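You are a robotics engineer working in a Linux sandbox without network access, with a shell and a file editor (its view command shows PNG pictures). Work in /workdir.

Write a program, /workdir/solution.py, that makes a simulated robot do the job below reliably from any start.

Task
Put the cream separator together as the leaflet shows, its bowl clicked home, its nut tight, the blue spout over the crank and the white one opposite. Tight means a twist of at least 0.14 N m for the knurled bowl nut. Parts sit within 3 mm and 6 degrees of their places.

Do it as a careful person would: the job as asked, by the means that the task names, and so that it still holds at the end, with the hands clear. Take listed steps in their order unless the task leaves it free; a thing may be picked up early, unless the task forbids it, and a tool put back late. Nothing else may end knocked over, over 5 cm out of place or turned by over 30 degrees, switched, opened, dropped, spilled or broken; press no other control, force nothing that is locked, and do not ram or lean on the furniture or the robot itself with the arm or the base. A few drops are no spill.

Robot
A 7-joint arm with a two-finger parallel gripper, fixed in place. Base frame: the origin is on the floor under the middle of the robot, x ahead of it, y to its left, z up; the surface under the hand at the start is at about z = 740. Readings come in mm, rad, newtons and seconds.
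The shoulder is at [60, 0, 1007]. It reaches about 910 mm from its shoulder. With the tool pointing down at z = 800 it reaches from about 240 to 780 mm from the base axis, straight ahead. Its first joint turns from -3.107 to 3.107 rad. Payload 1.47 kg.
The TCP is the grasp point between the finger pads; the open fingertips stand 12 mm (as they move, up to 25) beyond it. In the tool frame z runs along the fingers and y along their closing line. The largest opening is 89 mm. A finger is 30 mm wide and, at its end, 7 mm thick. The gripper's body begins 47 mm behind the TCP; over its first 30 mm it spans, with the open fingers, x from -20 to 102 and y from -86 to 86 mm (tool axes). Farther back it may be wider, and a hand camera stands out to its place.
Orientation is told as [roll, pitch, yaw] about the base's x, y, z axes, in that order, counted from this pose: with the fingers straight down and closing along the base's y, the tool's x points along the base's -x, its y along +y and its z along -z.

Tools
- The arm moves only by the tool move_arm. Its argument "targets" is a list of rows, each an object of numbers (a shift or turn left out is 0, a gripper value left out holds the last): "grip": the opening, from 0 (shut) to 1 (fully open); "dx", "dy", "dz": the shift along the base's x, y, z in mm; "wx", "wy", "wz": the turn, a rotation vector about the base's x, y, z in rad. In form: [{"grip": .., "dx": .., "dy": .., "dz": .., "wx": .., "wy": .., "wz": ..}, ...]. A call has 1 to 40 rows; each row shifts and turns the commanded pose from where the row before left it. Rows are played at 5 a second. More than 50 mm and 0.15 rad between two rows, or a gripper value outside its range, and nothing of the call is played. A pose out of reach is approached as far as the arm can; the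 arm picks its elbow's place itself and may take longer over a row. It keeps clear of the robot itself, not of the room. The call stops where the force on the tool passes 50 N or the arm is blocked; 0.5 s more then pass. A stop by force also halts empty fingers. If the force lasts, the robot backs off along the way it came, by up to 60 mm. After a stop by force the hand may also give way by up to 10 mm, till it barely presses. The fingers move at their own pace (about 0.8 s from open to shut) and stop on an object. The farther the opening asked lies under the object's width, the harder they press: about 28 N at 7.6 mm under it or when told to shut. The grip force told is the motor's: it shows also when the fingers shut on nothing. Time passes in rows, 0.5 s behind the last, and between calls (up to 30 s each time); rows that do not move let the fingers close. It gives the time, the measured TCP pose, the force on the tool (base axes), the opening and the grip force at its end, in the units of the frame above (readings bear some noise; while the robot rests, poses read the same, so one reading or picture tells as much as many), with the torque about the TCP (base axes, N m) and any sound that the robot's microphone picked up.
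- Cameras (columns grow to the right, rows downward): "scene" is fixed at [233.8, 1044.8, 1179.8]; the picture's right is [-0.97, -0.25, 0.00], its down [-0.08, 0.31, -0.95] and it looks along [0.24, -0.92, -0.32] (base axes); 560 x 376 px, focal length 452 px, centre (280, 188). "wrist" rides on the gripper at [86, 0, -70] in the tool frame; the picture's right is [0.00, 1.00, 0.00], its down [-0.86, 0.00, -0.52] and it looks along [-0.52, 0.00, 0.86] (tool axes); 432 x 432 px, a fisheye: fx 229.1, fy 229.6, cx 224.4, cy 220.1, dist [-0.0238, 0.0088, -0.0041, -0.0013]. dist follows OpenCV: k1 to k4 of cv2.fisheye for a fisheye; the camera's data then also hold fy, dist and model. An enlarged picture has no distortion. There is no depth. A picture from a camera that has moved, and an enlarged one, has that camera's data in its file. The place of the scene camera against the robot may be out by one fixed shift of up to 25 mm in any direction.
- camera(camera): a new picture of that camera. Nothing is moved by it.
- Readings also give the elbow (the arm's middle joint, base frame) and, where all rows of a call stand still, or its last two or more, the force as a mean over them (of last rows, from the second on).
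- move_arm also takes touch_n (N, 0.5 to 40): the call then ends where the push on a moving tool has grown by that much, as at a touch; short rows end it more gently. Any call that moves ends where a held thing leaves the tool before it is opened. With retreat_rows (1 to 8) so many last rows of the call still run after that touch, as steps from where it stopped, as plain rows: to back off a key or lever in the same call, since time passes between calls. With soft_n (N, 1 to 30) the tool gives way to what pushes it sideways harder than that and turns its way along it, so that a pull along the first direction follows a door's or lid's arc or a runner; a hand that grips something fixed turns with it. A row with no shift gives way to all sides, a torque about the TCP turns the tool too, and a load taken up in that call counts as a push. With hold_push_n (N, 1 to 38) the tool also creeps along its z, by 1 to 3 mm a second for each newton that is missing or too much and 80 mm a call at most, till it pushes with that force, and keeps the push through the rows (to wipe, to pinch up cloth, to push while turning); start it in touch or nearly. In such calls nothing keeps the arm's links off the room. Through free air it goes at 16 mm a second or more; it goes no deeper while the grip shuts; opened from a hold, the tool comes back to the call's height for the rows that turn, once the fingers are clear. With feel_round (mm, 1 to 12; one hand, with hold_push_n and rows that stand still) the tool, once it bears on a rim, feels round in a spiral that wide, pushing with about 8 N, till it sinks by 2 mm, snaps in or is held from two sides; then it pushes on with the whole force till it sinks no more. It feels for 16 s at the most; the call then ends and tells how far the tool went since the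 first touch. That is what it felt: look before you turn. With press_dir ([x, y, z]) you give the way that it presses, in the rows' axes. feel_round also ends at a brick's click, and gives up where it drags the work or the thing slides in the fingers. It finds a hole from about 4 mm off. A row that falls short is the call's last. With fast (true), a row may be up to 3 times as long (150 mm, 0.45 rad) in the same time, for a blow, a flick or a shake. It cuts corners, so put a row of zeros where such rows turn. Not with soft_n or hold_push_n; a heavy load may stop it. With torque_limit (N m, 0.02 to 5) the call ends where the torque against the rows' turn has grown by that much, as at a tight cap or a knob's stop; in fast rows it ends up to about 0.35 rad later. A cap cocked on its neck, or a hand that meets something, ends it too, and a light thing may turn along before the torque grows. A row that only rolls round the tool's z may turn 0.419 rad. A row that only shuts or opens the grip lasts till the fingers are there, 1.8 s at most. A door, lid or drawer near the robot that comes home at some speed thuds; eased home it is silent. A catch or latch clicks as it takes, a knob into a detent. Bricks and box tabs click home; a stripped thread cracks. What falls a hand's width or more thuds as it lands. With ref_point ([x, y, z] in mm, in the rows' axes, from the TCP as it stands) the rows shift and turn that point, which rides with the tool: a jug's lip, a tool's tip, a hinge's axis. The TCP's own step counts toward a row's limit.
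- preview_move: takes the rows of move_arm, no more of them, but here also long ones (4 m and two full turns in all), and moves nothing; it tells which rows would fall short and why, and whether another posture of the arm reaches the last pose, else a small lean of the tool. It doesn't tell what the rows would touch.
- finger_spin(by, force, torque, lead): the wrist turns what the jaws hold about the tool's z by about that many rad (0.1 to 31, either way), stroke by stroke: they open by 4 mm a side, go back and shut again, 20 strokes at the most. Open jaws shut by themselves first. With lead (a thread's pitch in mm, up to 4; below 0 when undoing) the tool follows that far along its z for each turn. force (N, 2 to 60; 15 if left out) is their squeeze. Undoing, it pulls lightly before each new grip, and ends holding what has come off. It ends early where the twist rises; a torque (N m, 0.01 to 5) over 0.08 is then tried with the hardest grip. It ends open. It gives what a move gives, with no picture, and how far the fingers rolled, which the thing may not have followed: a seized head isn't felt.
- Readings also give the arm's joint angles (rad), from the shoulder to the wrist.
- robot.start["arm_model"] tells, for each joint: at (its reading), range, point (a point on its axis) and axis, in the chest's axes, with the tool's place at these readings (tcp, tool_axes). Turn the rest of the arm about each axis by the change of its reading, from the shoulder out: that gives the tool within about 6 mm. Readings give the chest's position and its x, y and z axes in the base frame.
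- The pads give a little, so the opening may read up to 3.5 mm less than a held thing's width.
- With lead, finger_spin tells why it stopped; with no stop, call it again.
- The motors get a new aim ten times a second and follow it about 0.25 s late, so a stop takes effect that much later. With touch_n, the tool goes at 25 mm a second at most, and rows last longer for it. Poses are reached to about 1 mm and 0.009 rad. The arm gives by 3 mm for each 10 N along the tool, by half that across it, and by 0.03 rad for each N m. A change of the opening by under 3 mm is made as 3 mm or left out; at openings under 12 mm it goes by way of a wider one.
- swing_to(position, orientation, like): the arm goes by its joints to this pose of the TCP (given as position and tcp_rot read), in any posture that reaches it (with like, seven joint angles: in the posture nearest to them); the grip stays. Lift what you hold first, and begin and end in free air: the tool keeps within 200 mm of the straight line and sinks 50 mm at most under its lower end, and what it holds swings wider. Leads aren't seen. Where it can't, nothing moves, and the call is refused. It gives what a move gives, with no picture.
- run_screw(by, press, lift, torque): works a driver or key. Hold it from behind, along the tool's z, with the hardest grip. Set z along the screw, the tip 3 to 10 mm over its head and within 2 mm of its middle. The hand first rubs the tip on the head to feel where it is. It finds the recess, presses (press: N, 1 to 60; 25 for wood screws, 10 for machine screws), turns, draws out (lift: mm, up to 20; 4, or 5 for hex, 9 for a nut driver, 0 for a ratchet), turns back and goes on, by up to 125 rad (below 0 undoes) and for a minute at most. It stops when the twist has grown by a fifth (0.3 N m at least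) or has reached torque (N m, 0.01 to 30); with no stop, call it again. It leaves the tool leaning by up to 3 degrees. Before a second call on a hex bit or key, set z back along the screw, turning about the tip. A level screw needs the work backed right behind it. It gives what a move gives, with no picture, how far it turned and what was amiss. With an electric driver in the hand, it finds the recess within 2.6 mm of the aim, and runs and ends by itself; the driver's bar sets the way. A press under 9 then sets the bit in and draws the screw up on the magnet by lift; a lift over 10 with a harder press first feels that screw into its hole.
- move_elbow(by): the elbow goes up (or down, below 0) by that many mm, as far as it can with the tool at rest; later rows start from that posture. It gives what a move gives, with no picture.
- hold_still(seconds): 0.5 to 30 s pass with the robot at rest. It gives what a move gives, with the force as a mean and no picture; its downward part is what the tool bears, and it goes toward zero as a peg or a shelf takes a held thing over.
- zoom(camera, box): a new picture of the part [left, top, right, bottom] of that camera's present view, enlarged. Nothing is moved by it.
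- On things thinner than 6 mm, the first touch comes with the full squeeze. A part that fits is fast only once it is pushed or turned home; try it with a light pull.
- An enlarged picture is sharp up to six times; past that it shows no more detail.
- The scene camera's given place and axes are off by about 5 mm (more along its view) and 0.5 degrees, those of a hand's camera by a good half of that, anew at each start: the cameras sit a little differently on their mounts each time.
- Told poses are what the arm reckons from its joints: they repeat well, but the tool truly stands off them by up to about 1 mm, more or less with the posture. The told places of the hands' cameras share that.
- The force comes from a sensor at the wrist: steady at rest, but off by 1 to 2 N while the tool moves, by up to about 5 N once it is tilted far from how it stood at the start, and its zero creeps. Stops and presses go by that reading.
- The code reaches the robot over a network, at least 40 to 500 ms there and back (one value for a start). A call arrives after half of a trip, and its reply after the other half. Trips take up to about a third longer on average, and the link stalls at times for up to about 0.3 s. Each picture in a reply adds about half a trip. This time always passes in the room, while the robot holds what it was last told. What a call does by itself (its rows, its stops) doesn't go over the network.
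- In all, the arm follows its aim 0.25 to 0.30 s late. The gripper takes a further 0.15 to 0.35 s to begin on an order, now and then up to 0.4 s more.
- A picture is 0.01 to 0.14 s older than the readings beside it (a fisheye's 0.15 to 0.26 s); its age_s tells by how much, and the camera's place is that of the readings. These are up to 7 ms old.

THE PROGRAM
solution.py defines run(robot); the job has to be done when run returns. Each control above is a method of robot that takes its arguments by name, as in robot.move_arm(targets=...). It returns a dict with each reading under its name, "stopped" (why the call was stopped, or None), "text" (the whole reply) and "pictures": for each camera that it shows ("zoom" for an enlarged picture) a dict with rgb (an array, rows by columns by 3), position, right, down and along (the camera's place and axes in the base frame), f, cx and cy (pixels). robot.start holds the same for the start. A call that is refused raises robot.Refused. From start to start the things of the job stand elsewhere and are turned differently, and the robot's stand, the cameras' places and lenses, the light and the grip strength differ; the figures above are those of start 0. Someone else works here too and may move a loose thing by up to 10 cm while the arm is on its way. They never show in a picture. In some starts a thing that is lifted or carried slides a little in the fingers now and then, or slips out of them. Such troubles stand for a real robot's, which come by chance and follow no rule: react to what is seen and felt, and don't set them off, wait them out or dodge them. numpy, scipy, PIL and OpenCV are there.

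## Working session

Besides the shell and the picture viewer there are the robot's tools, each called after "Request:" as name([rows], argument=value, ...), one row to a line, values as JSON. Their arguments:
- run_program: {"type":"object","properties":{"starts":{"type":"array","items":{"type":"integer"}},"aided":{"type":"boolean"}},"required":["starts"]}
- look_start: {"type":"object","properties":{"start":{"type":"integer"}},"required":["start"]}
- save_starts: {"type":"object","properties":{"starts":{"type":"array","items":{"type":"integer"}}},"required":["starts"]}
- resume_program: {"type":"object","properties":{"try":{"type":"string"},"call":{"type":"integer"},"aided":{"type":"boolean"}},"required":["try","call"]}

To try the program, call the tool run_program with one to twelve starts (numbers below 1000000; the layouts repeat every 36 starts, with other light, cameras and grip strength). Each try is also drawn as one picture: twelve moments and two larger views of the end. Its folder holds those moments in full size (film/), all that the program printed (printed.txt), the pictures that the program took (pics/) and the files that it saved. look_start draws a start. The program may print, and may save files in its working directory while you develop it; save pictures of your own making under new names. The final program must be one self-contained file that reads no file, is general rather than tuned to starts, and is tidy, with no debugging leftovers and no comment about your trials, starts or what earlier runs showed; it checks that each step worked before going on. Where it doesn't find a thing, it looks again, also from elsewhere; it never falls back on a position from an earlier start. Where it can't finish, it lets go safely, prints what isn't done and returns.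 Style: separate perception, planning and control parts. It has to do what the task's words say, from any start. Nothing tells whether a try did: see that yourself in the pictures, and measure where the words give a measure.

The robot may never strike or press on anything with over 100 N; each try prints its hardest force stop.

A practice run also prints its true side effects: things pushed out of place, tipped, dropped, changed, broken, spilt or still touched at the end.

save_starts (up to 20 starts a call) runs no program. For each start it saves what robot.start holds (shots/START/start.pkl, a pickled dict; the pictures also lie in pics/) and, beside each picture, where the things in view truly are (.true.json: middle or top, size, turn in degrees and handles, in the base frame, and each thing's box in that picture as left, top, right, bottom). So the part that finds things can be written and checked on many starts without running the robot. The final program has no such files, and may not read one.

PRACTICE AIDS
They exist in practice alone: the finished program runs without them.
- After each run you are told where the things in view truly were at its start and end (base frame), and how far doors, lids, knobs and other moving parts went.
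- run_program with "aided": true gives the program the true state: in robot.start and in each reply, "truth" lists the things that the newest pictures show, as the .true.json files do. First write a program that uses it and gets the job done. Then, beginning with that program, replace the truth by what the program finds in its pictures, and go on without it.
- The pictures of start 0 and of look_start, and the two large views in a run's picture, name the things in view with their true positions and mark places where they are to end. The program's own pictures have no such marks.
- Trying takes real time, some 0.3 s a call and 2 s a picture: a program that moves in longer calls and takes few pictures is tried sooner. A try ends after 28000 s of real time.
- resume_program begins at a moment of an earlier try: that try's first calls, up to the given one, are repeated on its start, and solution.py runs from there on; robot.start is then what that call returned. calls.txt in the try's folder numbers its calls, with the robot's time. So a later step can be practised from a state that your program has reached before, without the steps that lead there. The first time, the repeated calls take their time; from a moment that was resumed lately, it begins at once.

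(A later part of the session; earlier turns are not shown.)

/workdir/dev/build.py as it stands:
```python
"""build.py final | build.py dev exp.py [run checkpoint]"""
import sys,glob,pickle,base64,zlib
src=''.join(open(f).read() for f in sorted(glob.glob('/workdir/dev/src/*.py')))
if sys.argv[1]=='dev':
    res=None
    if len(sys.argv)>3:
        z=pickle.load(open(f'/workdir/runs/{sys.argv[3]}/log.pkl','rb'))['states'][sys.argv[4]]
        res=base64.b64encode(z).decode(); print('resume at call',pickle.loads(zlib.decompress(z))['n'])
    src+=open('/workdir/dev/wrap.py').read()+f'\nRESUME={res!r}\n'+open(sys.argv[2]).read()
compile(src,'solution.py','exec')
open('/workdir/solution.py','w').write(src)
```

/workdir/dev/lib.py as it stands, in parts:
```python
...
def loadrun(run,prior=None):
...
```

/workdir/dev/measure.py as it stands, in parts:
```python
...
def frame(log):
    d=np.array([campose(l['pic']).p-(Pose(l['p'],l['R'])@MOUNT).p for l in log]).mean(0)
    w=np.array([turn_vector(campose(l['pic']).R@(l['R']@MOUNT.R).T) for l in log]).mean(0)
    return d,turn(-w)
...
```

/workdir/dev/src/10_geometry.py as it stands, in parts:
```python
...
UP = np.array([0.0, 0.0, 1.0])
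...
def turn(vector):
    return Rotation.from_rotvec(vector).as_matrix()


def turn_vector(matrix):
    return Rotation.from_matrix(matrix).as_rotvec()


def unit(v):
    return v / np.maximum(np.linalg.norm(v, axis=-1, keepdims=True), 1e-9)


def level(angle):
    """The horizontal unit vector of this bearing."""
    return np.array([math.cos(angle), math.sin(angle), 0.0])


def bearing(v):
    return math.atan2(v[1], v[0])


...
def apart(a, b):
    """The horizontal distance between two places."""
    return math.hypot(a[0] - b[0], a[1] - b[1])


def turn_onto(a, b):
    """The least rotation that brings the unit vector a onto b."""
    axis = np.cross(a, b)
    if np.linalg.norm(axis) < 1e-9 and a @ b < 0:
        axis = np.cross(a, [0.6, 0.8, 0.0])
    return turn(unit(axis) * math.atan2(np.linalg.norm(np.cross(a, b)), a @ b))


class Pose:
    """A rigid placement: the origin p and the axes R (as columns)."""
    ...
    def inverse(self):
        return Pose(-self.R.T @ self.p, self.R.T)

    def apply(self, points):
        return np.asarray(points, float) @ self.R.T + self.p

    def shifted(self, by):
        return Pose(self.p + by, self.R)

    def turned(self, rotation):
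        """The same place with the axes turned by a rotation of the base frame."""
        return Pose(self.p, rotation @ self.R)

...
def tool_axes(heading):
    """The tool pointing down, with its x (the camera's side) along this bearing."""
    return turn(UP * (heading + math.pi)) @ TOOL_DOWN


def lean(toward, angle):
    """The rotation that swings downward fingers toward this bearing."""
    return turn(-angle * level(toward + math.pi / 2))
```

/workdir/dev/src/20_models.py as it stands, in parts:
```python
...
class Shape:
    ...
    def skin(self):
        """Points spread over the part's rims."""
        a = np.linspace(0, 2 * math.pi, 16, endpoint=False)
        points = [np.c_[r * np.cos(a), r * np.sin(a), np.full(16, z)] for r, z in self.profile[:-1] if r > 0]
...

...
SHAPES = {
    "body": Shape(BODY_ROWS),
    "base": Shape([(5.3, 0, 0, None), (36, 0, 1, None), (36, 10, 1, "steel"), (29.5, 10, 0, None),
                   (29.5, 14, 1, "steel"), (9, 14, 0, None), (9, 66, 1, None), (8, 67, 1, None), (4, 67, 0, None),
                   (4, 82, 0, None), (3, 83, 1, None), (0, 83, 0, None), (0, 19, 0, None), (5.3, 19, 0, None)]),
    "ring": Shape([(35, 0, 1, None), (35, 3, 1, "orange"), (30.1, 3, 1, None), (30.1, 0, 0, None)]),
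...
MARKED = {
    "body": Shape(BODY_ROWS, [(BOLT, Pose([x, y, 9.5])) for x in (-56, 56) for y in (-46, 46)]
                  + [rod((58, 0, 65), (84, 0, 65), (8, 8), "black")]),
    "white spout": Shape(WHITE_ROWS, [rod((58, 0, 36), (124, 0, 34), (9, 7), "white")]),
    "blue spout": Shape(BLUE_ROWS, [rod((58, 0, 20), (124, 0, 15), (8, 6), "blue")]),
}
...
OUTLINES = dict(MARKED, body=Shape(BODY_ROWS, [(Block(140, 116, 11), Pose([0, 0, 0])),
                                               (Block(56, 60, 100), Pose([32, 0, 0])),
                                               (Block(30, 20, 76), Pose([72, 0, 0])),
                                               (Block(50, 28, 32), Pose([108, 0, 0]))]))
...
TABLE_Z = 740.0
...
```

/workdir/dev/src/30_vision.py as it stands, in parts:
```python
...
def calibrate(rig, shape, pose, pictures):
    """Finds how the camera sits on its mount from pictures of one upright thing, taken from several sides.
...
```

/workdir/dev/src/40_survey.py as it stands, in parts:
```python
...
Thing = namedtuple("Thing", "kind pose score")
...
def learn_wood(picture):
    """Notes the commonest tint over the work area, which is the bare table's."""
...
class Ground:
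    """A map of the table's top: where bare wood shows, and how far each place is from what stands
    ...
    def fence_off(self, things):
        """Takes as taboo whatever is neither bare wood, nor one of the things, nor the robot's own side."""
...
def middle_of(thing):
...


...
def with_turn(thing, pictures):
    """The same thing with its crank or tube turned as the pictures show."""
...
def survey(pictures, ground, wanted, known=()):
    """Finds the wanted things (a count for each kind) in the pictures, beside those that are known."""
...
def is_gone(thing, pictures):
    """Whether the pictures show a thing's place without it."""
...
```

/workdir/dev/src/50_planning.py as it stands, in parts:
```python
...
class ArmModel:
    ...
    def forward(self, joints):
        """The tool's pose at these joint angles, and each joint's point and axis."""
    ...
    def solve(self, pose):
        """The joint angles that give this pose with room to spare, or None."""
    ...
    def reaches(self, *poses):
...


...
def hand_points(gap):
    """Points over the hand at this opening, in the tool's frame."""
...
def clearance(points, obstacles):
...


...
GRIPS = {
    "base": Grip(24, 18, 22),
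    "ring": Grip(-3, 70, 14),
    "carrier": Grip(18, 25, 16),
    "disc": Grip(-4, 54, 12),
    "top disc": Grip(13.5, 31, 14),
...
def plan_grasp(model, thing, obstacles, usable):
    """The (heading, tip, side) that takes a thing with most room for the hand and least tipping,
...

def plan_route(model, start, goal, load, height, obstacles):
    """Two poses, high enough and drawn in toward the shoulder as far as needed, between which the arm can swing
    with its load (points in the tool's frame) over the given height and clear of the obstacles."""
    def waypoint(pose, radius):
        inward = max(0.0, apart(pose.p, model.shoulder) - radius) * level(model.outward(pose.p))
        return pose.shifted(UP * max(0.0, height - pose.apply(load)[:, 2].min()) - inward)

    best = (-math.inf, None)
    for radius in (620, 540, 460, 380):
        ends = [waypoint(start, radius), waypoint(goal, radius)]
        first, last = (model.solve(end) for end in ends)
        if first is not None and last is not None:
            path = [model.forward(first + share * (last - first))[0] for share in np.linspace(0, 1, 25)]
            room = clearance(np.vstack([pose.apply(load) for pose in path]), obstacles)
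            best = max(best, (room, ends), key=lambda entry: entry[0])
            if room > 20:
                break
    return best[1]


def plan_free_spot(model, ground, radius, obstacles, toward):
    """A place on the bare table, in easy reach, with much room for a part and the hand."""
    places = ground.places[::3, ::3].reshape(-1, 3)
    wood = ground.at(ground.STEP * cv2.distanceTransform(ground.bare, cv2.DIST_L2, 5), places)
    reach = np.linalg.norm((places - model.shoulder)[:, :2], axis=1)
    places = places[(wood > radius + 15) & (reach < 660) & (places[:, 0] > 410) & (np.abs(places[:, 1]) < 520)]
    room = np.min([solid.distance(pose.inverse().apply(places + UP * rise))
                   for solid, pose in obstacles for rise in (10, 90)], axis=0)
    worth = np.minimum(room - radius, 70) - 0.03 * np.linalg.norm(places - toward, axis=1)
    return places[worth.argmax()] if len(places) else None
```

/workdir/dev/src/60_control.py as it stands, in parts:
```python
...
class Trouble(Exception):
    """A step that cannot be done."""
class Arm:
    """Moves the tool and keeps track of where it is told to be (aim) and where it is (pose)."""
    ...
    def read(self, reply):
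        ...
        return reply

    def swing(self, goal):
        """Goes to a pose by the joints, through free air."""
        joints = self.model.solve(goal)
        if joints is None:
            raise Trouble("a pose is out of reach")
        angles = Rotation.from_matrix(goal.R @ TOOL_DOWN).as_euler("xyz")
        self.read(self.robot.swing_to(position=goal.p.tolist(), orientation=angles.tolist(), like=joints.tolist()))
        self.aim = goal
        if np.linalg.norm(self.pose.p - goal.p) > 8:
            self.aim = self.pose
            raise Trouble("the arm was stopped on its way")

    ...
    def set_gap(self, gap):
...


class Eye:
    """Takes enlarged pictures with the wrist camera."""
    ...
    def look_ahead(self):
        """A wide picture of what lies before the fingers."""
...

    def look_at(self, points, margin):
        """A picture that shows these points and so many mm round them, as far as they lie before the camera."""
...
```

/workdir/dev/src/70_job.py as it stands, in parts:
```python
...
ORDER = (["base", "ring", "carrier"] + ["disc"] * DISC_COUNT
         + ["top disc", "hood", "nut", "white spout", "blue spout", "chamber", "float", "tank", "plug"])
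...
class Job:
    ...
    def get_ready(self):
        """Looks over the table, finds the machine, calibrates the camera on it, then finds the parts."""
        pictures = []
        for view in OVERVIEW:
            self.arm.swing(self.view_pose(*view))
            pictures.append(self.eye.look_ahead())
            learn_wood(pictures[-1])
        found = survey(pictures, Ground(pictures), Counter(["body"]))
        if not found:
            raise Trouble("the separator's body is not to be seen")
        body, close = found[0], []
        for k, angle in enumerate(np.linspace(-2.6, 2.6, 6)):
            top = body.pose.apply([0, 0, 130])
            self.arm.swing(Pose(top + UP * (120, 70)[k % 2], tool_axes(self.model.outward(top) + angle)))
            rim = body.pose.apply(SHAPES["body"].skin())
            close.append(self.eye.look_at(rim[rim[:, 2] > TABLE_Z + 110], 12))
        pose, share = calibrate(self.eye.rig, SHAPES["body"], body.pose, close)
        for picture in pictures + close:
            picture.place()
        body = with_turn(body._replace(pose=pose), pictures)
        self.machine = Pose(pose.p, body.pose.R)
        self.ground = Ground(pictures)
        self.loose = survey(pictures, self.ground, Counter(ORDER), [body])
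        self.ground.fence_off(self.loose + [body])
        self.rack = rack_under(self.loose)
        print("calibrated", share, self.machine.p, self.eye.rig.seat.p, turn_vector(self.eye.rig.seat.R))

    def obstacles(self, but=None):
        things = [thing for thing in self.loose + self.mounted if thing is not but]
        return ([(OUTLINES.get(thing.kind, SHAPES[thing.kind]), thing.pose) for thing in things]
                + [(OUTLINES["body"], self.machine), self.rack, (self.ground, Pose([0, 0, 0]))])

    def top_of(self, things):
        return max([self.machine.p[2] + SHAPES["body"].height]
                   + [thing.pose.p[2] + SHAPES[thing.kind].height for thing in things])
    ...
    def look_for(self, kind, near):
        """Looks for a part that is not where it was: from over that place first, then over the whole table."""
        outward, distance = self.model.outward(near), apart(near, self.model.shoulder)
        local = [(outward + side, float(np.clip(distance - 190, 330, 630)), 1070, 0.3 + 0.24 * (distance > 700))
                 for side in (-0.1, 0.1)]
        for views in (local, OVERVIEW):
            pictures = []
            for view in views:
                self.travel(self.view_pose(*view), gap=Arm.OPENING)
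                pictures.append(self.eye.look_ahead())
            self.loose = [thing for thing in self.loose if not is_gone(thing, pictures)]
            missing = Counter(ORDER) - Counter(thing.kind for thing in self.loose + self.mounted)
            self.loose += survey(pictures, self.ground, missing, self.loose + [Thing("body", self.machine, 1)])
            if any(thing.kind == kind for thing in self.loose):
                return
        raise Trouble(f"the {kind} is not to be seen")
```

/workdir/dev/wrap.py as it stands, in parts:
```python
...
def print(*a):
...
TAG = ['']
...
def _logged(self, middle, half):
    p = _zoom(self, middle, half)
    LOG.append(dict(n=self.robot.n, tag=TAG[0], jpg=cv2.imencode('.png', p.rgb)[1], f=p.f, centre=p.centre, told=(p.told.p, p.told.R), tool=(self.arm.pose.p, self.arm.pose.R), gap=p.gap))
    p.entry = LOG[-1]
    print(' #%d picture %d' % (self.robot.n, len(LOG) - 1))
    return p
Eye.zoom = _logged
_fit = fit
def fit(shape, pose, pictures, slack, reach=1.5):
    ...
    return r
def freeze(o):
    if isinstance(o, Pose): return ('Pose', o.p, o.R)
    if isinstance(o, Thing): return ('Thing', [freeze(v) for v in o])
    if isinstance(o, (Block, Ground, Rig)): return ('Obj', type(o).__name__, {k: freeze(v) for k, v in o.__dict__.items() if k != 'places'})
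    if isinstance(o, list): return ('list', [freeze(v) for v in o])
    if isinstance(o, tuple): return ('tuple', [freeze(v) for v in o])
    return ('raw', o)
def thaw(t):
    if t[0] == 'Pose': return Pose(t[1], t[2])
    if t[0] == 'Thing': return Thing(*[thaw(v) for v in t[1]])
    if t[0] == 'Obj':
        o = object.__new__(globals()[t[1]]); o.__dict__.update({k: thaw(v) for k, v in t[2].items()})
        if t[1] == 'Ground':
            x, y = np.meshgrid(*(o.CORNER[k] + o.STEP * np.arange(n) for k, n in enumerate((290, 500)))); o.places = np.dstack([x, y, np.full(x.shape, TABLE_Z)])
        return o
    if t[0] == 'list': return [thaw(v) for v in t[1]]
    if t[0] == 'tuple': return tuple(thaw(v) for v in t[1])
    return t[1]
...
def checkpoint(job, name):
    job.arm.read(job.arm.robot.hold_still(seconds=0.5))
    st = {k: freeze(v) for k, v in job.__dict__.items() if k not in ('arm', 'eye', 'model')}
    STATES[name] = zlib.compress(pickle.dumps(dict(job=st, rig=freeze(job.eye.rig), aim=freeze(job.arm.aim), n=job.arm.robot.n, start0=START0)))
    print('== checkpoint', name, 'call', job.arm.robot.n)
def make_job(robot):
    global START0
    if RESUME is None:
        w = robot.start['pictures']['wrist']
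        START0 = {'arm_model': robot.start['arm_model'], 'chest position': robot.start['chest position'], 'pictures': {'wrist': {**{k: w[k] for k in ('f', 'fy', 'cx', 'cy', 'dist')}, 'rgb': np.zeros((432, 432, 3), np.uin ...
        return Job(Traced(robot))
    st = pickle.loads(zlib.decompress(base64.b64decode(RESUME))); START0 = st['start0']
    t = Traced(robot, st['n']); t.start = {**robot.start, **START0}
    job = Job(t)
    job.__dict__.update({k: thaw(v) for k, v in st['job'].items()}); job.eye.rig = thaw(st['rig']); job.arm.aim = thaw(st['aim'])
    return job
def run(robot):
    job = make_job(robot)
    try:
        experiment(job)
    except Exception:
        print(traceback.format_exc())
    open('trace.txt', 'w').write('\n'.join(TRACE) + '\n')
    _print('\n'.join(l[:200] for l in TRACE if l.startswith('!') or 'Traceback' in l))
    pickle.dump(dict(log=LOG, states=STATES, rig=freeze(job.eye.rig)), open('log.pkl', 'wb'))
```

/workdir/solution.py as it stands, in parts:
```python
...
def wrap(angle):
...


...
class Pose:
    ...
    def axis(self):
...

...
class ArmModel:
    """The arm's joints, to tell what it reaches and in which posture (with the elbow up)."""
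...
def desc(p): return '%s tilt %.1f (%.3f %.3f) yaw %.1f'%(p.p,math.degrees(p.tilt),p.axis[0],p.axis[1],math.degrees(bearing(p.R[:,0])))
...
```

```bash
cd /workdir && python3 - <<'E'
p='/workdir/dev/src/50_planning.py'
s=open(p).read()
s=s.replace('''        """The tool's pose. Tipped fingers bear on the thing near their lower corners."""
''','''        """The tool's pose. Tipped fingers bear on a thing near their lower corners, but on a wall in their middle."""
''')
s=s.replace('''        contact = grip.wall * out + UP * (grip.tips + 9 * math.sin(abs(self.tip)) * (grip.tips > 0))
        end = contact + 6 * np.sign(self.tip) * R[:, 0]
''','''        aside = 0 if grip.wall else 6
        contact = grip.wall * out + UP * (grip.tips + (15 - aside) * math.sin(abs(self.tip)) * (grip.tips > 0))
        end = contact + aside * np.sign(self.tip) * R[:, 0]
''')
a=s.index('def plan_route'); b=s.index('def plan_free_spot')
s=s[:a]+'''def plan_climb(model, pose, load, height, radius, obstacles):
    """How the tool gets its load (points in its frame) over a height and within a radius of the shoulder:
    straight up as far as it reaches, then inward. Gives the room on that way and its two poses."""
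    rise = max(0.0, height - pose.apply(load)[:, 2].min())
    ups = (pose.shifted(UP * rise * share) for share in np.linspace(1, 0, 9))
    knee = next((up for up in ups if model.reaches(up)), pose)
    outward, inward = model.outward(pose.p), max(0.0, apart(pose.p, model.shoulder) - radius)
    best = (-math.inf, knee, None)
    for aside in (0, 60, -60, 120, -120):
        top = pose.shifted(UP * rise - inward * level(outward) + aside * level(outward + math.pi / 2))
        if model.reaches(top):
            way = [knee.apply(load) + share * (top.p - knee.p) for share in np.linspace(0.2, 1, 7)]
            best = max(best, (clearance(np.vstack(way), obstacles), knee, top), key=lambda entry: min(entry[0], 15))
        if best[0] > 15:
            break
    return best


def plan_route(model, start, goal, load, height, obstacles):
    """Four poses: two that lead up from the start, and two that lead down to the goal. Between the middle ones
    the arm swings with its load over the given height."""
    best = (-math.inf, None)
    for radius in (620, 540, 460, 400):
        up, down = (plan_climb(model, pose, load, height, radius, obstacles) for pose in (start, goal))
        if up[2] and down[2]:
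            first, last = model.solve(up[2]), model.solve(down[2])
            path = [model.forward(first + share * (last - first))[0] for share in np.linspace(0, 1, 25)]
            room = min(clearance(np.vstack([pose.apply(load) for pose in path]), obstacles), up[0], down[0])
            best = max(best, (room, [up[1], up[2], down[2], down[1]]), key=lambda entry: entry[0])
            if room > 15:
                break
    return best[1]


# Views over the table, as (bearing from the shoulder, distance, height, outward lean).
OVERVIEW = ([(a, 430, 1070, 0.3) for a in (0.95, 0.48, 0, -0.45, -0.9)]
            + [(-0.78, 590, 1060, 0.62)] + [(a, 630, 1060, 0.54) for a in (-0.5, -0.17, 0.17, 0.55, 0.95)])
SECOND_OVERVIEW = ([(a, 560, 1040, 0.45) for a in (0.95, 0.7, 0.38, 0.05, -0.3, -0.65)]
                   + [(a, 410, 1030, 0.15) for a in (-0.95, -0.65, -0.25, 0.2, 0.65, 1.05)])


def views_of(model, place):
    """Two views of the table round a place."""
    outward, distance = model.outward(place), apart(place, model.shoulder)
    tip = float(np.interp(distance, [380, 520, 750], [0.05, 0.3, 0.54]))
    return [(outward + side, float(np.clip(distance - 100, 410, 630)), 1060, tip) for side in (-0.1, 0.1)]


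def view_pose(model, view, least_height=0.0):
    angle, distance, height, tip = view
    place = model.shoulder * [1, 1, 0] + distance * level(angle) + max(height, least_height) * UP
    return Pose(place, lean(angle, tip) @ tool_axes(angle))


'''+s[b:]
open(p,'w').write(s)
p='/workdir/dev/src/60_control.py'
s=open(p).read()
s=s.replace('''class Lost(Exception):
    """A part is not where it was believed to be, on the table or in the fingers."""
''','''class Lost(Exception):
    """A part is not at the place where it was believed to be."""

    def __init__(self, place):
        super().__init__("a part has gone astray")
        self.place = place


class Dropped(Lost):
    """A part has left the fingers over this place."""
''')
open(p,'w').write(s)
E
cat > dev/src/70_handling.py <<'E'


# ======================================================================== control: handling one part

NUDGES = [np.zeros(3)] * 2 + [1.1 * level(k * 2.4) for k in range(6)]


class Handler:
    """Finds, takes, carries and sets down single parts. What it holds is kept in the tool's frame."""

    def __init__(self, arm, eye, scene):
        self.arm, self.eye, self.scene, self.model = arm, eye, scene, arm.model
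        self.held = self.grasp = None

    # ---- going about

    def check_hold(self):
        if self.held and self.arm.is_empty():
            self.held = None
            raise Dropped(self.arm.pose.p)

    def move(self, goal, **options):
        arrived = self.arm.move(goal, **options)
        self.check_hold()
        return arrived

    def shift(self, by, **options):
        return self.move(self.arm.aim.shifted(by), **options)

    def load(self, gap):
        """Points over the hand and what it holds."""
        points = hand_points(gap)
        return np.vstack([points, self.held.pose.apply(model_of(self.held.kind).skin())]) if self.held else points

    def travel(self, goal, gap=None):
        """Goes up, swings over and comes down to a pose."""
        arm, load = self.arm, self.load(max(self.arm.gap, gap or 0))
        route = plan_route(self.model, arm.aim, goal, load, self.scene.top() + 35, self.scene.obstacles())
        if route is None:
            raise Trouble("the arm finds no way to a place")
        for k, pose in enumerate(route + [goal]):
            if k == 2:
                arm.swing(pose)
                self.check_hold()
                if gap is not None and abs(gap - arm.gap) > 1.5:
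                    arm.set_gap(gap)
            elif np.linalg.norm(pose.p - arm.aim.p) > 0.5 and not self.move(pose):
                raise Trouble("the arm was stopped on its way")

    # ---- looking

    def picture_of(self, thing, margin):
        return self.eye.look_at(thing.pose.apply(model_of(thing.kind).skin()), margin)

    def look_for(self, kind, place=None):
        """Looks for the parts that are missing: from over a place first, then over the whole table, twice."""
        scene = self.scene
        rounds = ([] if place is None else [views_of(self.model, place)]) + [SECOND_OVERVIEW, OVERVIEW]
        for views in rounds:
            pictures = []
            for view in views:
                self.travel(view_pose(self.model, view, scene.top() + 75), Arm.OPENING)
                pictures.append(self.eye.look_ahead())
            scene.update(pictures)
            if not scene.missing()[kind]:
                break
        if not scene.next_of(kind):
            raise Trouble(f"the {kind} is not to be seen")

    def find(self, kind):
        if not self.scene.next_of(kind):
            self.look_for(kind)
        return self.scene.next_of(kind)

    def see(self, thing):
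        """Looks at a loose part from where the hand is and notes where it lies."""
        picture = self.picture_of(thing, 14)
        seen = locate(thing, [picture])
        self.scene.forget(thing)
        if not is_clear(seen):
            raise Lost(thing.pose.p)
        self.scene.loose.append(seen)
        return seen, picture

    def see_on_machine(self, kind, seat):
        """Looks for a part on the machine from where the hand is and, unless it is home, from two more sides."""
        pictures = [self.picture_of(Thing(kind, seat, 0), 15)]
        seen = locate_on_machine(kind, seat, pictures)
        if not (is_clear(seen) and is_home(seen, seat)):
            height = max(self.scene.top(), seat.p[2] + SHAPES[kind].height) + 75
            for side in (-1.0, 1.0):
                self.travel(Pose([*seat.p[:2], height], tool_axes(self.model.outward(seat.p) + side)), Arm.OPENING)
                pictures.append(self.picture_of(Thing(kind, seat, 0), 25))
            seen = locate_on_machine(kind, seat, pictures[1:])
        return seen if is_clear(seen) and seen.pose.p[2] > seat.p[2] - 2 else None

    def see_held(self):
        """Notes how the part lies in the fingers; gives its pose in the base frame."""
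        picture = self.picture_of(self.held._replace(pose=self.arm.pose @ self.held.pose), 12)
        seen = locate_held(self.held, picture)
        if not is_clear(seen):
            self.shift(UP * 5)
            raise Trouble(f"the {self.held.kind} is not to be made out in the fingers")
        self.held = seen
        return picture.tool @ seen.pose

    # ---- taking

    def hover_over(self, thing, grasps, usable=lambda held: True):
        """Chooses a grasp and goes over the thing with it; gives the thing as seen from there, and the picture."""
        obstacles = self.scene.obstacles(but=thing)
        self.grasp = plan_grasp(self.model, thing, grasps, obstacles, usable)
        if self.grasp is None:
            raise Trouble(f"the hand cannot get at the {thing.kind}")
        self.travel(self.grasp.hover(thing), self.grasp.opening)
        return self.see(thing)

    def reach_round(self, thing):
        """Comes down by touch till the open fingers stand round the thing; gives it as seen from there."""
        goal, hover = self.grasp.pose(thing), self.grasp.hover(thing)
        self.move(self.grasp.hover(thing, 12))
        self.move(goal, step=5, touch_n=4)
        try:
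            seen, _ = self.see(thing)
            if np.linalg.norm(self.arm.pose.p - goal.p) > 2.5 or apart(middle_of(seen), middle_of(thing)) > 2:
                raise Lost(thing.pose.p)
        except Lost:
            self.move(hover)
            raise
        return seen

    def shut_on(self, thing):
        self.arm.set_gap(0)
        self.scene.forget(thing)
        if abs(self.arm.gap - self.grasp.grip.width) > 4:
            self.arm.set_gap(self.grasp.opening)
            self.move(self.grasp.hover(thing))
            raise Lost(thing.pose.p)
        self.held = Thing(thing.kind, self.arm.pose.inverse() @ thing.pose, 1.0)

    def pick_up(self, thing, grasps):
        """Takes a part in a way that lets it be mounted, and lifts it."""
        seat = self.scene.seat(thing.kind)
        thing, _ = self.hover_over(thing, grasps, lambda held: can_mount(self.model, held, seat))
        self.shut_on(self.reach_round(thing))
        if not self.shift(UP * 25, step=5, touch_n=15):
            raise Trouble(f"the {thing.kind} is stuck")
        on_machine = apart(thing.pose.p, seat.p) < 60
        self.shift(UP * max(35, on_machine * (self.scene.top() - 10 - thing.pose.p[2])))
        self.see_held()

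    # ---- setting down

    def foot(self):
        return (self.arm.pose @ self.held.pose).p[2]

    def sink_to(self, height, step, touch=3):
        """Lowers the part till its foot is at a height or it touches."""
        return self.shift(UP * (height - (self.arm.aim @ self.held.pose).p[2]), step=step, touch_n=touch)

    def line_up(self, target, tolerance):
        """Brings the part to a pose by sight."""
        for _ in range(3):
            pose = self.see_held()
            R = target.R if self.held.kind in MARKED else turn_onto(pose.axis, target.axis) @ pose.R
            if apart(pose.p, target.p) < tolerance and np.linalg.norm(turn_vector(R @ pose.R.T)) < 0.03 * tolerance:
                break
            self.move(Pose(target.p, R) @ pose.inverse() @ self.arm.aim)

    def bring_over(self, target, height):
        """Carries the part over the machine and down to where its foot is at this height over its target."""
        def at(z):
            return Pose([*target.p[:2], z], target.R)

        clear = max(self.scene.top() + 15, height)
        self.travel(at(clear) @ self.held.pose.inverse())
        if clear > height + 10:
            self.line_up(at(clear), 1.2)
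        if clear > height:
            self.sink_to(height, 5)
        self.line_up(at(height), 0.45)

    def lower_onto(self, seat):
        """Lowers the part onto its seat. Where it catches on the way, it is lifted and tried a little aside."""
        ready = TABLE_Z + SEATS[self.held.kind].entry + 7
        target = mounted_pose(self.model, self.held, seat)
        self.bring_over(target, ready)
        for nudge in NUDGES[1:] + [None]:
            under = self.foot() - self.arm.pose.apply(hand_points(self.arm.gap))[:, 2].min()
            stop = seat.p[2] + max(-2.5, under - 0.5)
            if self.sink_to(stop + 12, 4) if ready > stop + 20 else True:
                self.sink_to(stop, 2)
            if self.foot() < max(stop, seat.p[2]) + 2.5:
                return
            self.shift(UP * (ready - self.foot()), step=10)
            if nudge is not None:
                self.line_up(Pose([*(target.p + nudge)[:2], ready], target.R), 0.45)
        raise Trouble(f"the {self.held.kind} does not go onto its seat")

    def release(self):
        """Opens the fingers a little and draws them off the part."""
        grip, part = self.grasp.grip, self.arm.pose @ self.held.pose
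        rise = SHAPES[self.held.kind].height - grip.tips + 50
        self.held = None
        self.arm.set_gap(grip.width + 0.7 * grip.spare)
        self.shift(way_out(self.arm.pose, part) * rise)

    def put_aside(self):
        """Sets the held part down on a free spot of the table."""
        kind, scene = self.held.kind, self.scene
        self.shift(UP * max(5.0, min(scene.top() + 15 - self.foot(), 120)), step=5, touch_n=12)
        spot = plan_free_spot(self.model, scene.ground, SHAPES[kind].radius + 10, scene.obstacles(), scene.machine.p)
        target = upright_in_hand(self.model, self.held, spot)
        self.travel(target.shifted(UP * 25) @ self.held.pose.inverse())
        self.sink_to(TABLE_Z - 3, 3)
        self.release()
        scene.loose.append(Thing(kind, target, 1.0))
E
cat > dev/src/80_job.py <<'E'


# ======================================================================== control: the job

ATTEMPTS = 7
NUT_TORQUE = 0.25


class Job:
    def __init__(self, robot):
        self.arm = Arm(robot)
        self.model, self.eye = self.arm.model, Eye(robot, self.arm)
        self.scene = self.hand = None

    def do(self):
        self.get_ready()
        for kind in ORDER:
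            self.mount(kind)

    # ---- getting to know the table

    def look_over(self, views):
        pictures = []
        for view in views:
            self.arm.swing(view_pose(self.model, view))
            pictures.append(self.eye.look_ahead())
            learn_wood(pictures[-1])
        return pictures

    def calibrate_on(self, body):
        """Looks at the machine from all round; that tells how the camera sits and where the spindle is."""
        top, pictures = body.pose.apply([0, 0, 130]), []
        rim = body.pose.apply(SHAPES["body"].skin())
        for k, angle in enumerate(np.linspace(-2.6, 2.6, 6)):
            self.arm.swing(Pose(top + UP * (120, 70)[k % 2], tool_axes(self.model.outward(top) + angle)))
            pictures.append(self.eye.look_at(rim[rim[:, 2] > TABLE_Z + 110], 12))
        self.arm.shift(UP * 110)
        pose, share = calibrate(self.eye.rig, SHAPES["body"], body.pose, pictures)
        return Thing("body", pose, share)

    def get_ready(self):
        """Finds the machine, calibrates the camera on it, then finds the parts."""
        pictures = []
        for views in (OVERVIEW, SECOND_OVERVIEW):
            pictures += self.look_over(views)
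            found = survey(pictures, Ground(pictures), Counter(["body"]))
            body = self.calibrate_on(found[0]) if found else None
            if body and is_clear(body):
                break
        else:
            raise Trouble("the separator's body is not to be seen")
        for picture in pictures:
            picture.place()
        self.scene = Scene(with_turn(body, pictures), pictures)
        if self.scene.missing():
            self.scene = Scene(self.scene.body, pictures + self.look_over(SECOND_OVERVIEW))
        self.hand = Handler(self.arm, self.eye, self.scene)

    # ---- mounting a part

    def mount(self, kind):
        """Puts the next part of a kind in its place, beginning anew as often as it goes astray."""
        fasten = {"base": self.click_base, "nut": self.tighten_nut}.get(kind)
        seat = self.scene.seat(kind)
        rest = seat.shifted(UP * SEATS[kind].proud)
        for _ in range(ATTEMPTS):
            try:
                thing = self.hand.find(kind)
                if not lies_between(thing, seat, rest):
                    self.set_on(thing, rest)
                    thing = self.note_on_machine(kind, rest)
                if fasten and lies_between(thing, seat, rest):
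                    fastened = fasten(thing)
                    thing = self.note_on_machine(kind, seat)
                    if not fastened:
                        continue
                if is_home(thing, seat):
                    self.scene.forget(thing)
                    self.scene.mounted.append(thing)
                    return
            except Lost as lost:
                self.recover(kind, rest, lost)
        raise Trouble(f"the {kind} could not be put in its place")

    def note_on_machine(self, kind, seat):
        thing = self.hand.see_on_machine(kind, seat)
        if thing is None:
            raise Lost(seat.p)
        self.scene.loose.append(thing)
        return thing

    def recover(self, kind, seat, lost):
        """Finds a part again; one that fell near the machine may have come to rest on it."""
        if isinstance(lost, Dropped) and apart(lost.place, seat.p) < 130:
            self.hand.shift(UP * 50)
            thing = self.hand.see_on_machine(kind, seat)
            if thing:
                self.scene.loose.append(thing)
                return
        self.hand.look_for(kind, lost.place)

    def set_on(self, thing, seat):
        hand = self.hand
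        if thing.kind == "ring":
            self.pick_up_ring(thing)
            self.lay_ring(seat)
        else:
            hand.pick_up(thing, grasps_round(GRIPS[thing.kind], self.model.outward(thing.pose.p)))
            hand.lower_onto(seat)
        hand.release()

    # ---- the ring

    def tip_ring(self, ring):
        """The stand leaves no room for a finger inside the ring. So the ring is raised at one side, between two
        ribs, and pushed across till it leans on the stand. Gives the ring as it lies then."""
        hand = self.hand
        ring, picture = hand.hover_over(ring, grasps_round(RING_SPAN, self.model.outward(ring.pose.p), [0]))
        between = rib_bearing(ring, picture) + math.pi / 4
        ring, _ = hand.hover_over(ring, [Grasp(RING_SPAN, between + k * math.pi / 2, 0, 0) for k in range(4)])
        ring = hand.reach_round(ring)
        self.arm.set_gap(RING_SPAN.width - 4)
        across = self.arm.aim.R[:, 1]
        hinge = Pose(ring.pose.p - 26 * across)
        self.arm.move(hinge.turned(turn(np.cross(across, UP) * 0.14)) @ hinge.inverse() @ self.arm.aim)
        self.arm.shift(-11 * across, step=4)
        self.arm.set_gap(80)
        self.arm.shift(UP * 40)
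        seen = locate_tipped_ring(ring, [hand.picture_of(ring, 30)])
        self.scene.forget(ring)
        if not is_clear(seen):
            raise Lost(ring.pose.p)
        self.scene.loose.append(seen)
        return seen

    def pick_up_ring(self, ring):
        """Pinches the ring by its wall, where that stands highest."""
        for _ in range(3):
            if ring.pose.tilt < 0.15:
                ring = self.tip_ring(ring)
        high = bearing(-ring.pose.axis)
        self.hand.pick_up(ring, [Grasp(GRIPS["ring"], high - side * math.pi / 2, 0, side) for side in (-1, 1)])

    def lay_ring(self, seat):
        """Hooks the ring's far side over the bowl's shoulder first, then draws the near side across."""
        hand = self.hand
        flat = upright_in_hand(self.model, hand.held, seat.p)
        far = unit((flat.p - (flat @ hand.held.pose.inverse()).p) * [1, 1, 0])
        hand.bring_over(flat.turned(turn(np.cross(UP, far) * 0.09)).shifted(1.5 * far), seat.p[2] + 14)
        hand.sink_to(seat.p[2] + 4.2, 2, touch=2)
        hand.shift(-1.8 * far, touch_n=2)

    # ---- the two parts that are made fast

    def reach_round_upright(self, thing):
        outward = self.model.outward(thing.pose.p)
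        thing = thing._replace(pose=Pose([*self.scene.machine.p[:2], thing.pose.p[2]]))
        self.hand.grasp = Grasp(GRIPS[thing.kind], outward, 0, 0)
        self.hand.travel(self.hand.grasp.hover(thing), self.hand.grasp.opening)
        self.hand.move(self.hand.grasp.hover(thing, 12))
        if not self.hand.move(self.hand.grasp.pose(thing), step=5, touch_n=4):
            self.hand.move(self.hand.grasp.hover(thing))
            raise Lost(thing.pose.p)
        return thing

    def click_base(self, base):
        """Pushes the bowl's base down its spindle; tells whether it then holds against a light pull."""
        hand, outward = self.hand, level(self.model.outward(base.pose.p))
        self.scene.forget(base)
        hand.shut_on(self.reach_round_upright(base))
        start, fast = self.arm.aim, False
        for force in (33, 40):
            hand.shift(-UP * force * 0.9 - outward * force * 0.09, step=2, touch_n=force)
            self.arm.move(Pose([*start.p[:2], self.arm.pose.p[2] + max(self.arm.force[2], 0) * 0.3], start.R))
            fast = not hand.shift(UP * 8, step=1, touch_n=6)
            if fast:
                break
        if not fast:
            hand.sink_to(base.pose.p[2] - 3, 2)
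        hand.release()
        return fast

    def tighten_nut(self, nut):
        """Runs the nut down its thread; tells whether its twist rose to the torque that makes it tight."""
        self.scene.forget(nut)
        self.reach_round_upright(nut)
        tight = any(self.arm.spin(25, NUT_TORQUE) for _ in range(4))
        self.arm.shift(UP * 60)
        return tight

    # ---- ending

    def stand_clear(self):
        """Sets down what is held and takes the hand away from the work."""
        if self.hand.held:
            self.hand.put_aside()
        self.hand.travel(view_pose(self.model, (0.0, 400, 1150, 0.0), self.scene.top() + 110))

    def left_undone(self):
        return ORDER[len(self.scene.mounted) if self.scene else 0:]


def run(robot):
    job = Job(robot)
    try:
        job.do()
    except (Trouble, Lost, robot.Refused) as trouble:
        print(f"Stopped: {trouble}. Not in place: {', '.join(job.left_undone())}.")
    else:
        print("The separator is put together.")
    if job.hand:
        try:
            job.stand_clear()
        except (Trouble, Lost, robot.Refused) as trouble:
            print(f"The hand could not be taken clear: {trouble}.")
E
rm dev/src/70_job.py
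python3 - <<'E'
p='/workdir/dev/src/20_models.py'
s=open(p).read()
s=s.replace('''# a close fit on its way down, and its tube's turn from the crank.
Seat = namedtuple("Seat", "home entry turn", defaults=(0.0,))''','''# a close fit on its way down, its tube's turn from the crank, and how proud it stands till it is made fast.
Seat = namedtuple("Seat", "home entry turn proud", defaults=(0.0, 0.0))''')
s=s.replace('Seat(123.0, 141)','Seat(123.0, 141, proud=1.7)').replace('Seat(194.0, 206)','Seat(194.0, 206, proud=8.2)').replace('Seat(127.8, 136, math.pi)','Seat(127.8, 136, turn=math.pi)')
open(p,'w').write(s)
p='/workdir/dev/src/45_closeup.py'
s=open(p).read()
s=s.replace('''class Scene:''','''def lies_between(thing, low, high):
    """Whether a part is home on a seat that may be anywhere between these two."""
    return is_home(thing, Pose([*low.p[:2], np.clip(thing.pose.p[2], low.p[2], high.p[2])], low.R))


class Scene:''')
a=s.index('    def __init__(self, body, ground'); b=s.index('    def note_holders')
s=s[:a]+'''    def __init__(self, body, pictures):
        self.body, self.machine, self.ground = body, body.pose, Ground(pictures)
        self.loose, self.mounted, self.rack, self.stand = [], [], None, None
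        self.update(pictures)
        self.ground.fence_off(self.loose + [body])

    def update(self, pictures):
        """Drops the parts that new pictures show to be gone, and looks in them for all that are missing."""
        self.loose = [thing for thing in self.loose if not is_gone(thing, pictures)]
        self.loose += survey(pictures, self.ground, self.missing(), self.loose + [self.body])
        self.note_holders()

'''+s[b:]
a=s.index('    def obstacles(self')
s=s[:a]+'''    def obstacles(self, but=None):
        """All that the hand keeps clear of, but for a thing that it is after (and a ring's stand)."""
        things = [thing for thing in self.loose + self.mounted + [self.body] if thing is not but]
        holders = [self.rack] + ([] if but and but.kind == "ring" else [self.stand])
        return ([(OUTLINES.get(thing.kind, SHAPES[thing.kind]), thing.pose) for thing in things]
                + [holder for holder in holders if holder] + [(self.ground, Pose([0, 0, 0]))])
'''
open(p,'w').write(s)
E
sed -n 1,22p runs/014_start0/trace.txt | cut -c1-220
```

```text
 #51 move_ {'touch_n': 4, 'd': [0.0, 0.0, -38.8]} t102 [530.1, 0.6, 913.8] F [0.0, 0.0, -1.9] T [-0.01, -0.01, 0.0] gap 17.7 27.7 stopped in row 13: TOUCH
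foot 125.2
 #52 move_ {'touch_n': 33, 'd': [-3.0, -0.0, -28.0]} t106 [531.5, 0.6, 907.9] F [2.1, 0.6, -0.9] T [0.03, -0.05, 0.02] gap 17.7 28.3 heard: snap | stopped in row 15: TOUCH
foot 119.3
 #53 move_ {'touch_n': 6, 'd': [0.0, 0.0, 8.0]} t107 [531.5, 0.6, 908.0] F [3.3, 0.5, -3.0] T [0.0, -0.11, 0.12] gap 17.7 27.5 stopped in row 3: TOUCH
foot 119.4
 #54 move_ {'d': [0.0, 0.0, 0.0], 'g': 33.4} t109 [529.5, 0.7, 908.2] F [0.0, 0.2, -0.1] T [-0.03, -0.01, 0.0] gap 34.0 0.0 mean force: [1.01, 0.22, -0.85]
 #55 move_ {'d': [0.0, 0.0, 109.0]} t111 [529.4, 0.6, 1016.8] F [0.1, 0.3, -0.5] T [-0.04, 0.0, 0.0] gap 34.0 0.0 
 #56 picture 0
! seated base [  0.23   0.33 122.99] tilt 0.1 (0.000 -0.001) yaw 29.2 0.67 0.88
 #57 hold_ {'seconds': 0.5} t113 [529.6, 0.5, 1016.7] F [0.0, 0.1, -0.2] T [-0.02, 0.0, -0.01] gap 34.0 0.1 mean force: [-0.03, 0.04, -0.24]
== checkpoint base call 57
-- ring choice [0.15 0.   0.  ] room 34.6
 #58 move_ {'d': [0.0, 0.0, 0.0], 'g': 84.0} t116 [529.6, 0.5, 1016.7] F [0.0, 0.1, -0.2] T [0.0, 0.0, -0.01] gap 84.0 0.2 mean force: [-0.04, 0.03, -0.24]
 #59 swing {} t118 [382.6, 240.6, 1000.2] F [0.0, 0.1, -0.2] T [-0.02, 0.0, 0.0] gap 84.0 0.0 
 #60 move_ {'d': [0.0, 0.0, -171.5]} t121 [381.3, 242.0, 829.2] F [0.0, 0.2, 0.0] T [-0.02, 0.0, -0.01] gap 84.0 0.0 
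 #61 picture 1
seen [381.71 241.31 752.  ] tilt 0.0 (0.000 0.000) yaw 0.0 free [381.85 241.34 752.28] was [381. 242. 752.] 0.92 0.95
 #62 move_ {'d': [0.7, -0.7, -43.0]} t123 [382.6, 242.1, 785.3] F [0.0, 0.0, -0.1] T [-0.01, 0.0, 0.01] gap 84.0 0.1 
 #63 move_ {'touch_n': 4, 'd': [0.0, 0.0, -15.0]} t125 [381.9, 241.7, 770.3] F [-0.2, 0.2, -0.1] T [-0.03, -0.03, 0.0] gap 84.0 0.1 
 #64 picture 2
seen [381.8  241.08 752.  ] tilt 0.0 (0.000 0.000) yaw 0.0 free [382.02 241.12 752.3 ] was [381.71 241.31 752.  ] 0.87 0.93
```

```bash
cd /workdir && python3 - <<'E'
p='/workdir/dev/src/80_job.py'
s=open(p).read()
s=s.replace('''        if isinstance(lost, Dropped) and apart(lost.place, seat.p) < 130:
''','''        if apart(lost.place, seat.p) < 130:
''')
a=s.index('    def reach_round_upright'); b=s.index('    # ---- ending')
s=s[:a]+'''    def reach_round_upright(self, thing):
        """Brings the upright fingers round a part that sits on the spindle's axis."""
        hand, centred = self.hand, thing._replace(pose=Pose([*self.scene.machine.p[:2], thing.pose.p[2]]))
        hand.grasp = Grasp(GRIPS[thing.kind], self.model.outward(centred.pose.p), 0, 0)
        hand.travel(hand.grasp.hover(centred), hand.grasp.opening)
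        self.scene.forget(thing)
        hand.move(hand.grasp.hover(centred, 12))
        if not hand.move(hand.grasp.pose(centred), step=5, touch_n=4):
            hand.move(hand.grasp.hover(centred))
            raise Lost(centred.pose.p)
        return centred

    def click_base(self, base):
        """Pushes the bowl's base down its spindle; tells whether it then holds against a light pull."""
        hand, outward = self.hand, level(self.model.outward(base.pose.p))
        hand.shut_on(self.reach_round_upright(base))
        for force in (33, 40):
            if hand.shift(-40 * UP - 4 * outward, step=2, touch_n=force):
                hand.move(self.arm.pose)
            fast = not hand.shift(UP * 10, step=1, touch_n=6)
            if fast:
                break
            hand.shift(-UP * 14, step=2, touch_n=4)
        hand.release()
        return fast

    def tighten_nut(self, nut):
        """Runs the nut down its thread; tells whether its twist rose to the torque that makes it tight."""
        self.reach_round_upright(nut)
        tight = any(self.arm.spin(25, NUT_TORQUE) for _ in range(4))
        self.arm.shift(UP * 60)
        return tight

'''+s[b:]
open(p,'w').write(s)
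p='/workdir/dev/src/60_control.py'
s=open(p).read()
s=s.replace('''

class Dropped(Lost):
    """A part has left the fingers over this place."""
''','')
s=s.replace('"""A part is not at the place where it was believed to be."""','"""A part is not at the place where it was believed to be, or has left the fingers there."""')
open(p,'w').write(s)
p='/workdir/dev/src/70_handling.py'
s=open(p).read()
s=s.replace('raise Dropped(','raise Lost(')
open(p,'w').write(s)
p='/workdir/dev/src/45_closeup.py'
s=open(p).read()
s=s.replace('''        """The height of the machine as it stands now."""
        return max(thing.pose.p[2] + SHAPES[thing.kind].height for thing in self.mounted + [self.body])''','''        """The height of the highest thing on the table, which is the machine with what is on it."""
        return max(thing.pose.p[2] + SHAPES[thing.kind].height for thing in self.loose + self.mounted + [self.body])''')
open(p,'w').write(s)

p='/workdir/dev/wrap.py'
s=open(p).read()
s=s.replace("isinstance(o, (Block, Ground, Rig))","isinstance(o, (Block, Ground, Rig, Scene))")
s=s.replace("    if isinstance(o, list): return ('list'","    if o is STAND: return ('STAND',)\n    if isinstance(o, list): return ('list'")
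s=s.replace("    if t[0] == 'list'","    if t[0] == 'STAND': return STAND\n    if t[0] == 'list'")
s=s.replace("if k not in ('arm', 'eye', 'model')","if k not in ('arm', 'eye', 'model', 'hand')")
s=s.replace("    return job\ndef run","    job.hand = Handler(job.arm, job.eye, job.scene)\n    return job\ndef run")
s=s.replace("cv2.imencode('.png', p.rgb)[1]","cv2.imencode('.jpg', p.rgb, [cv2.IMWRITE_JPEG_QUALITY, 97, cv2.IMWRITE_JPEG_SAMPLING_FACTOR, cv2.IMWRITE_JPEG_SAMPLING_FACTOR_444])[1]")
a=s.index('_fit = fit'); b=s.index('def freeze')
s=s[:a]+'''def desc(p): return '%s tilt %.1f yaw %.1f' % (p.p, math.degrees(p.tilt), math.degrees(bearing(p.R[:, 0])))
def _note(pics, kind, pose, share, was):
    for p in pics:
        if hasattr(p, 'entry'): p.entry['items'] = [(('M' if kind in MARKED else 'S', kind), pose.p, pose.R, share, was.p, was.R)]
_locate, _lheld, _lmach, _lring, _rib, _survey, _plan_grasp, _calibrate = locate, locate_held, locate_on_machine, locate_tipped_ring, rib_bearing, survey, plan_grasp, calibrate
def locate(thing, pictures):
    r = _locate(thing, pictures); _note(pictures, r.kind, r.pose, r.score, thing.pose)
    print('SEE', r.kind, desc(r.pose), 'moved', r.pose.p - thing.pose.p, 'share %.2f' % r.score); return r
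def locate_tipped_ring(thing, pictures):
    r = _lring(thing, pictures); _note(pictures, r.kind, r.pose, r.score, thing.pose)
    print('TIPPED', desc(r.pose), 'moved', r.pose.p - thing.pose.p, 'share %.2f' % r.score); return r
def locate_held(held, picture):
    r = _lheld(held, picture); _note([picture], r.kind, picture.tool @ r.pose, r.score, picture.tool @ held.pose)
    d, w = r.pose.p - held.pose.p, turn_vector(r.pose.R @ held.pose.R.T) * 57.3
    print('! SLID' if (np.linalg.norm(d) > 2.5 or np.linalg.norm(w) > 3) else 'HELD', r.kind, 'd', d, 'w', w, 'share %.2f' % r.score, 'world', desc(picture.tool @ r.pose)); return r
def locate_on_machine(kind, seat, pictures):
    r = _lmach(kind, seat, pictures); _note(pictures, kind, r.pose, r.score, seat)
    print('ON' if is_home(r, seat) and is_clear(r) else '! OFF', kind, desc(seat.inverse() @ r.pose), 'share %.2f' % r.score); return r
def rib_bearing(ring, picture):
    r = _rib(ring, picture); print('RIB %.0f' % math.degrees(r)); return r
def survey(pictures, ground, wanted, known=()):
    r = _survey(pictures, ground, wanted, known)
    print('SURVEY', dict(wanted), '->', '; '.join('%s %s t%.0f %.2f' % (t.kind, np.round(t.pose.p - [0, 0, 740]).astype(int), math.degrees(t.pose.tilt), t.score) for t in r)); return r
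def plan_grasp(model, thing, *a):
    r = _plan_grasp(model, thing, *a); print('GRASP', thing.kind, r and 'heading %.2f (out %.2f) tip %.2f side %d' % (r.heading, model.outward(thing.pose.p), r.tip, r.side)); return r
def calibrate(rig, *a):
    r = _calibrate(rig, *a); print('CALIBRATED', r[0].p, '%.2f' % r[1], rig.seat.p, turn_vector(rig.seat.R) * 1000); return r
_recover = Job.recover
def _rec(self, kind, seat, lost):
    print('! LOST', kind, lost.place, [f.name for f in traceback.extract_tb(lost.__traceback__)][1:], 'call', self.arm.robot.n); return _recover(self, kind, seat, lost)
Job.recover = _rec
def full(job, stop=None):
    if job.scene is None:
        job.get_ready(); checkpoint(job, 'ready')
        if job.scene.missing(): print('! missing', dict(job.scene.missing()))
    for k, kind in list(enumerate(ORDER))[len(job.scene.mounted):stop]:
        TAG[0] = kind; print('=====', k, kind); job.mount(kind); checkpoint(job, str(k))
    if stop is None: job.stand_clear()
    print('! done')
'''+s[b:]
s=s.replace("        print(traceback.format_exc())\n","        print(traceback.format_exc()); print('! FAILED', TAG[0], traceback.format_exc().strip().split('\\n')[-1], 'call', job.arm.robot.n)\n")
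s=s.replace(" or 'Traceback' in l","")
open(p,'w').write(s)
E
echo 'def experiment(job): full(job)' > dev/full.py; python3 dev/build.py dev dev/full.py && python3 -m pyflakes solution.py 2>&1 | head; cat > /tmp/t.py <<'E'
exec(open('/workdir/dev/lib.py').read())
rig,pics=loadrun('015')
for p in pics[:2]:
    t=time.time(); r=locate(Thing('ring',Pose([381,242,752]),1),[p]); print(r.pose.p,r.score,math.degrees(rib_bearing(r,p)),time.time()-t)
rig,pics=loadrun('027'); t=time.time()
r=locate_tipped_ring(r,pics[:1]); print(r.pose.p,r.pose.tilt,r.score,time.time()-t)
st=pickle.load(open('/workdir/shots/0/start.pkl','rb')); m=ArmModel(st)
for z in (0,1134,1163):
  print([int(m.reaches(view_pose(m,v,z))) for v in OVERVIEW+SECOND_OVERVIEW], [int(m.reaches(view_pose(m,views_of(m,np.array([60+d,0,740]))[0],z))) for d in (280,380,500,600,700,850)])
E
python3 /tmp/t.py
```

```text
python3.13: No module named pyflakes
[381.72 241.14 752.  ] 0.9636139773390384 48.00000000000001 0.07749128341674805
[381.47 241.07 752.  ] 0.9126500459749106 50.0 0.07328104972839355
[379.63 252.75 752.02] 0.3542039229796869 0.9732965536239067 0.17378759384155273
[1, 1, 1, 1, 1, 1, 1, 1, 1, 1, 1, 1, 1, 1, 1, 1, 1, 1, 1, 1, 1, 1, 1] [1, 1, 1, 1, 1, 1]
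[1, 1, 1, 1, 1, 1, 1, 1, 1, 1, 1, 1, 1, 1, 1, 1, 1, 1, 1, 1, 1, 1, 1] [1, 1, 1, 1, 1, 1]
[1, 1, 1, 1, 1, 1, 1, 1, 1, 1, 1, 1, 1, 1, 1, 1, 1, 1, 1, 1, 1, 1, 1] [1, 1, 1, 1, 1, 1]
```

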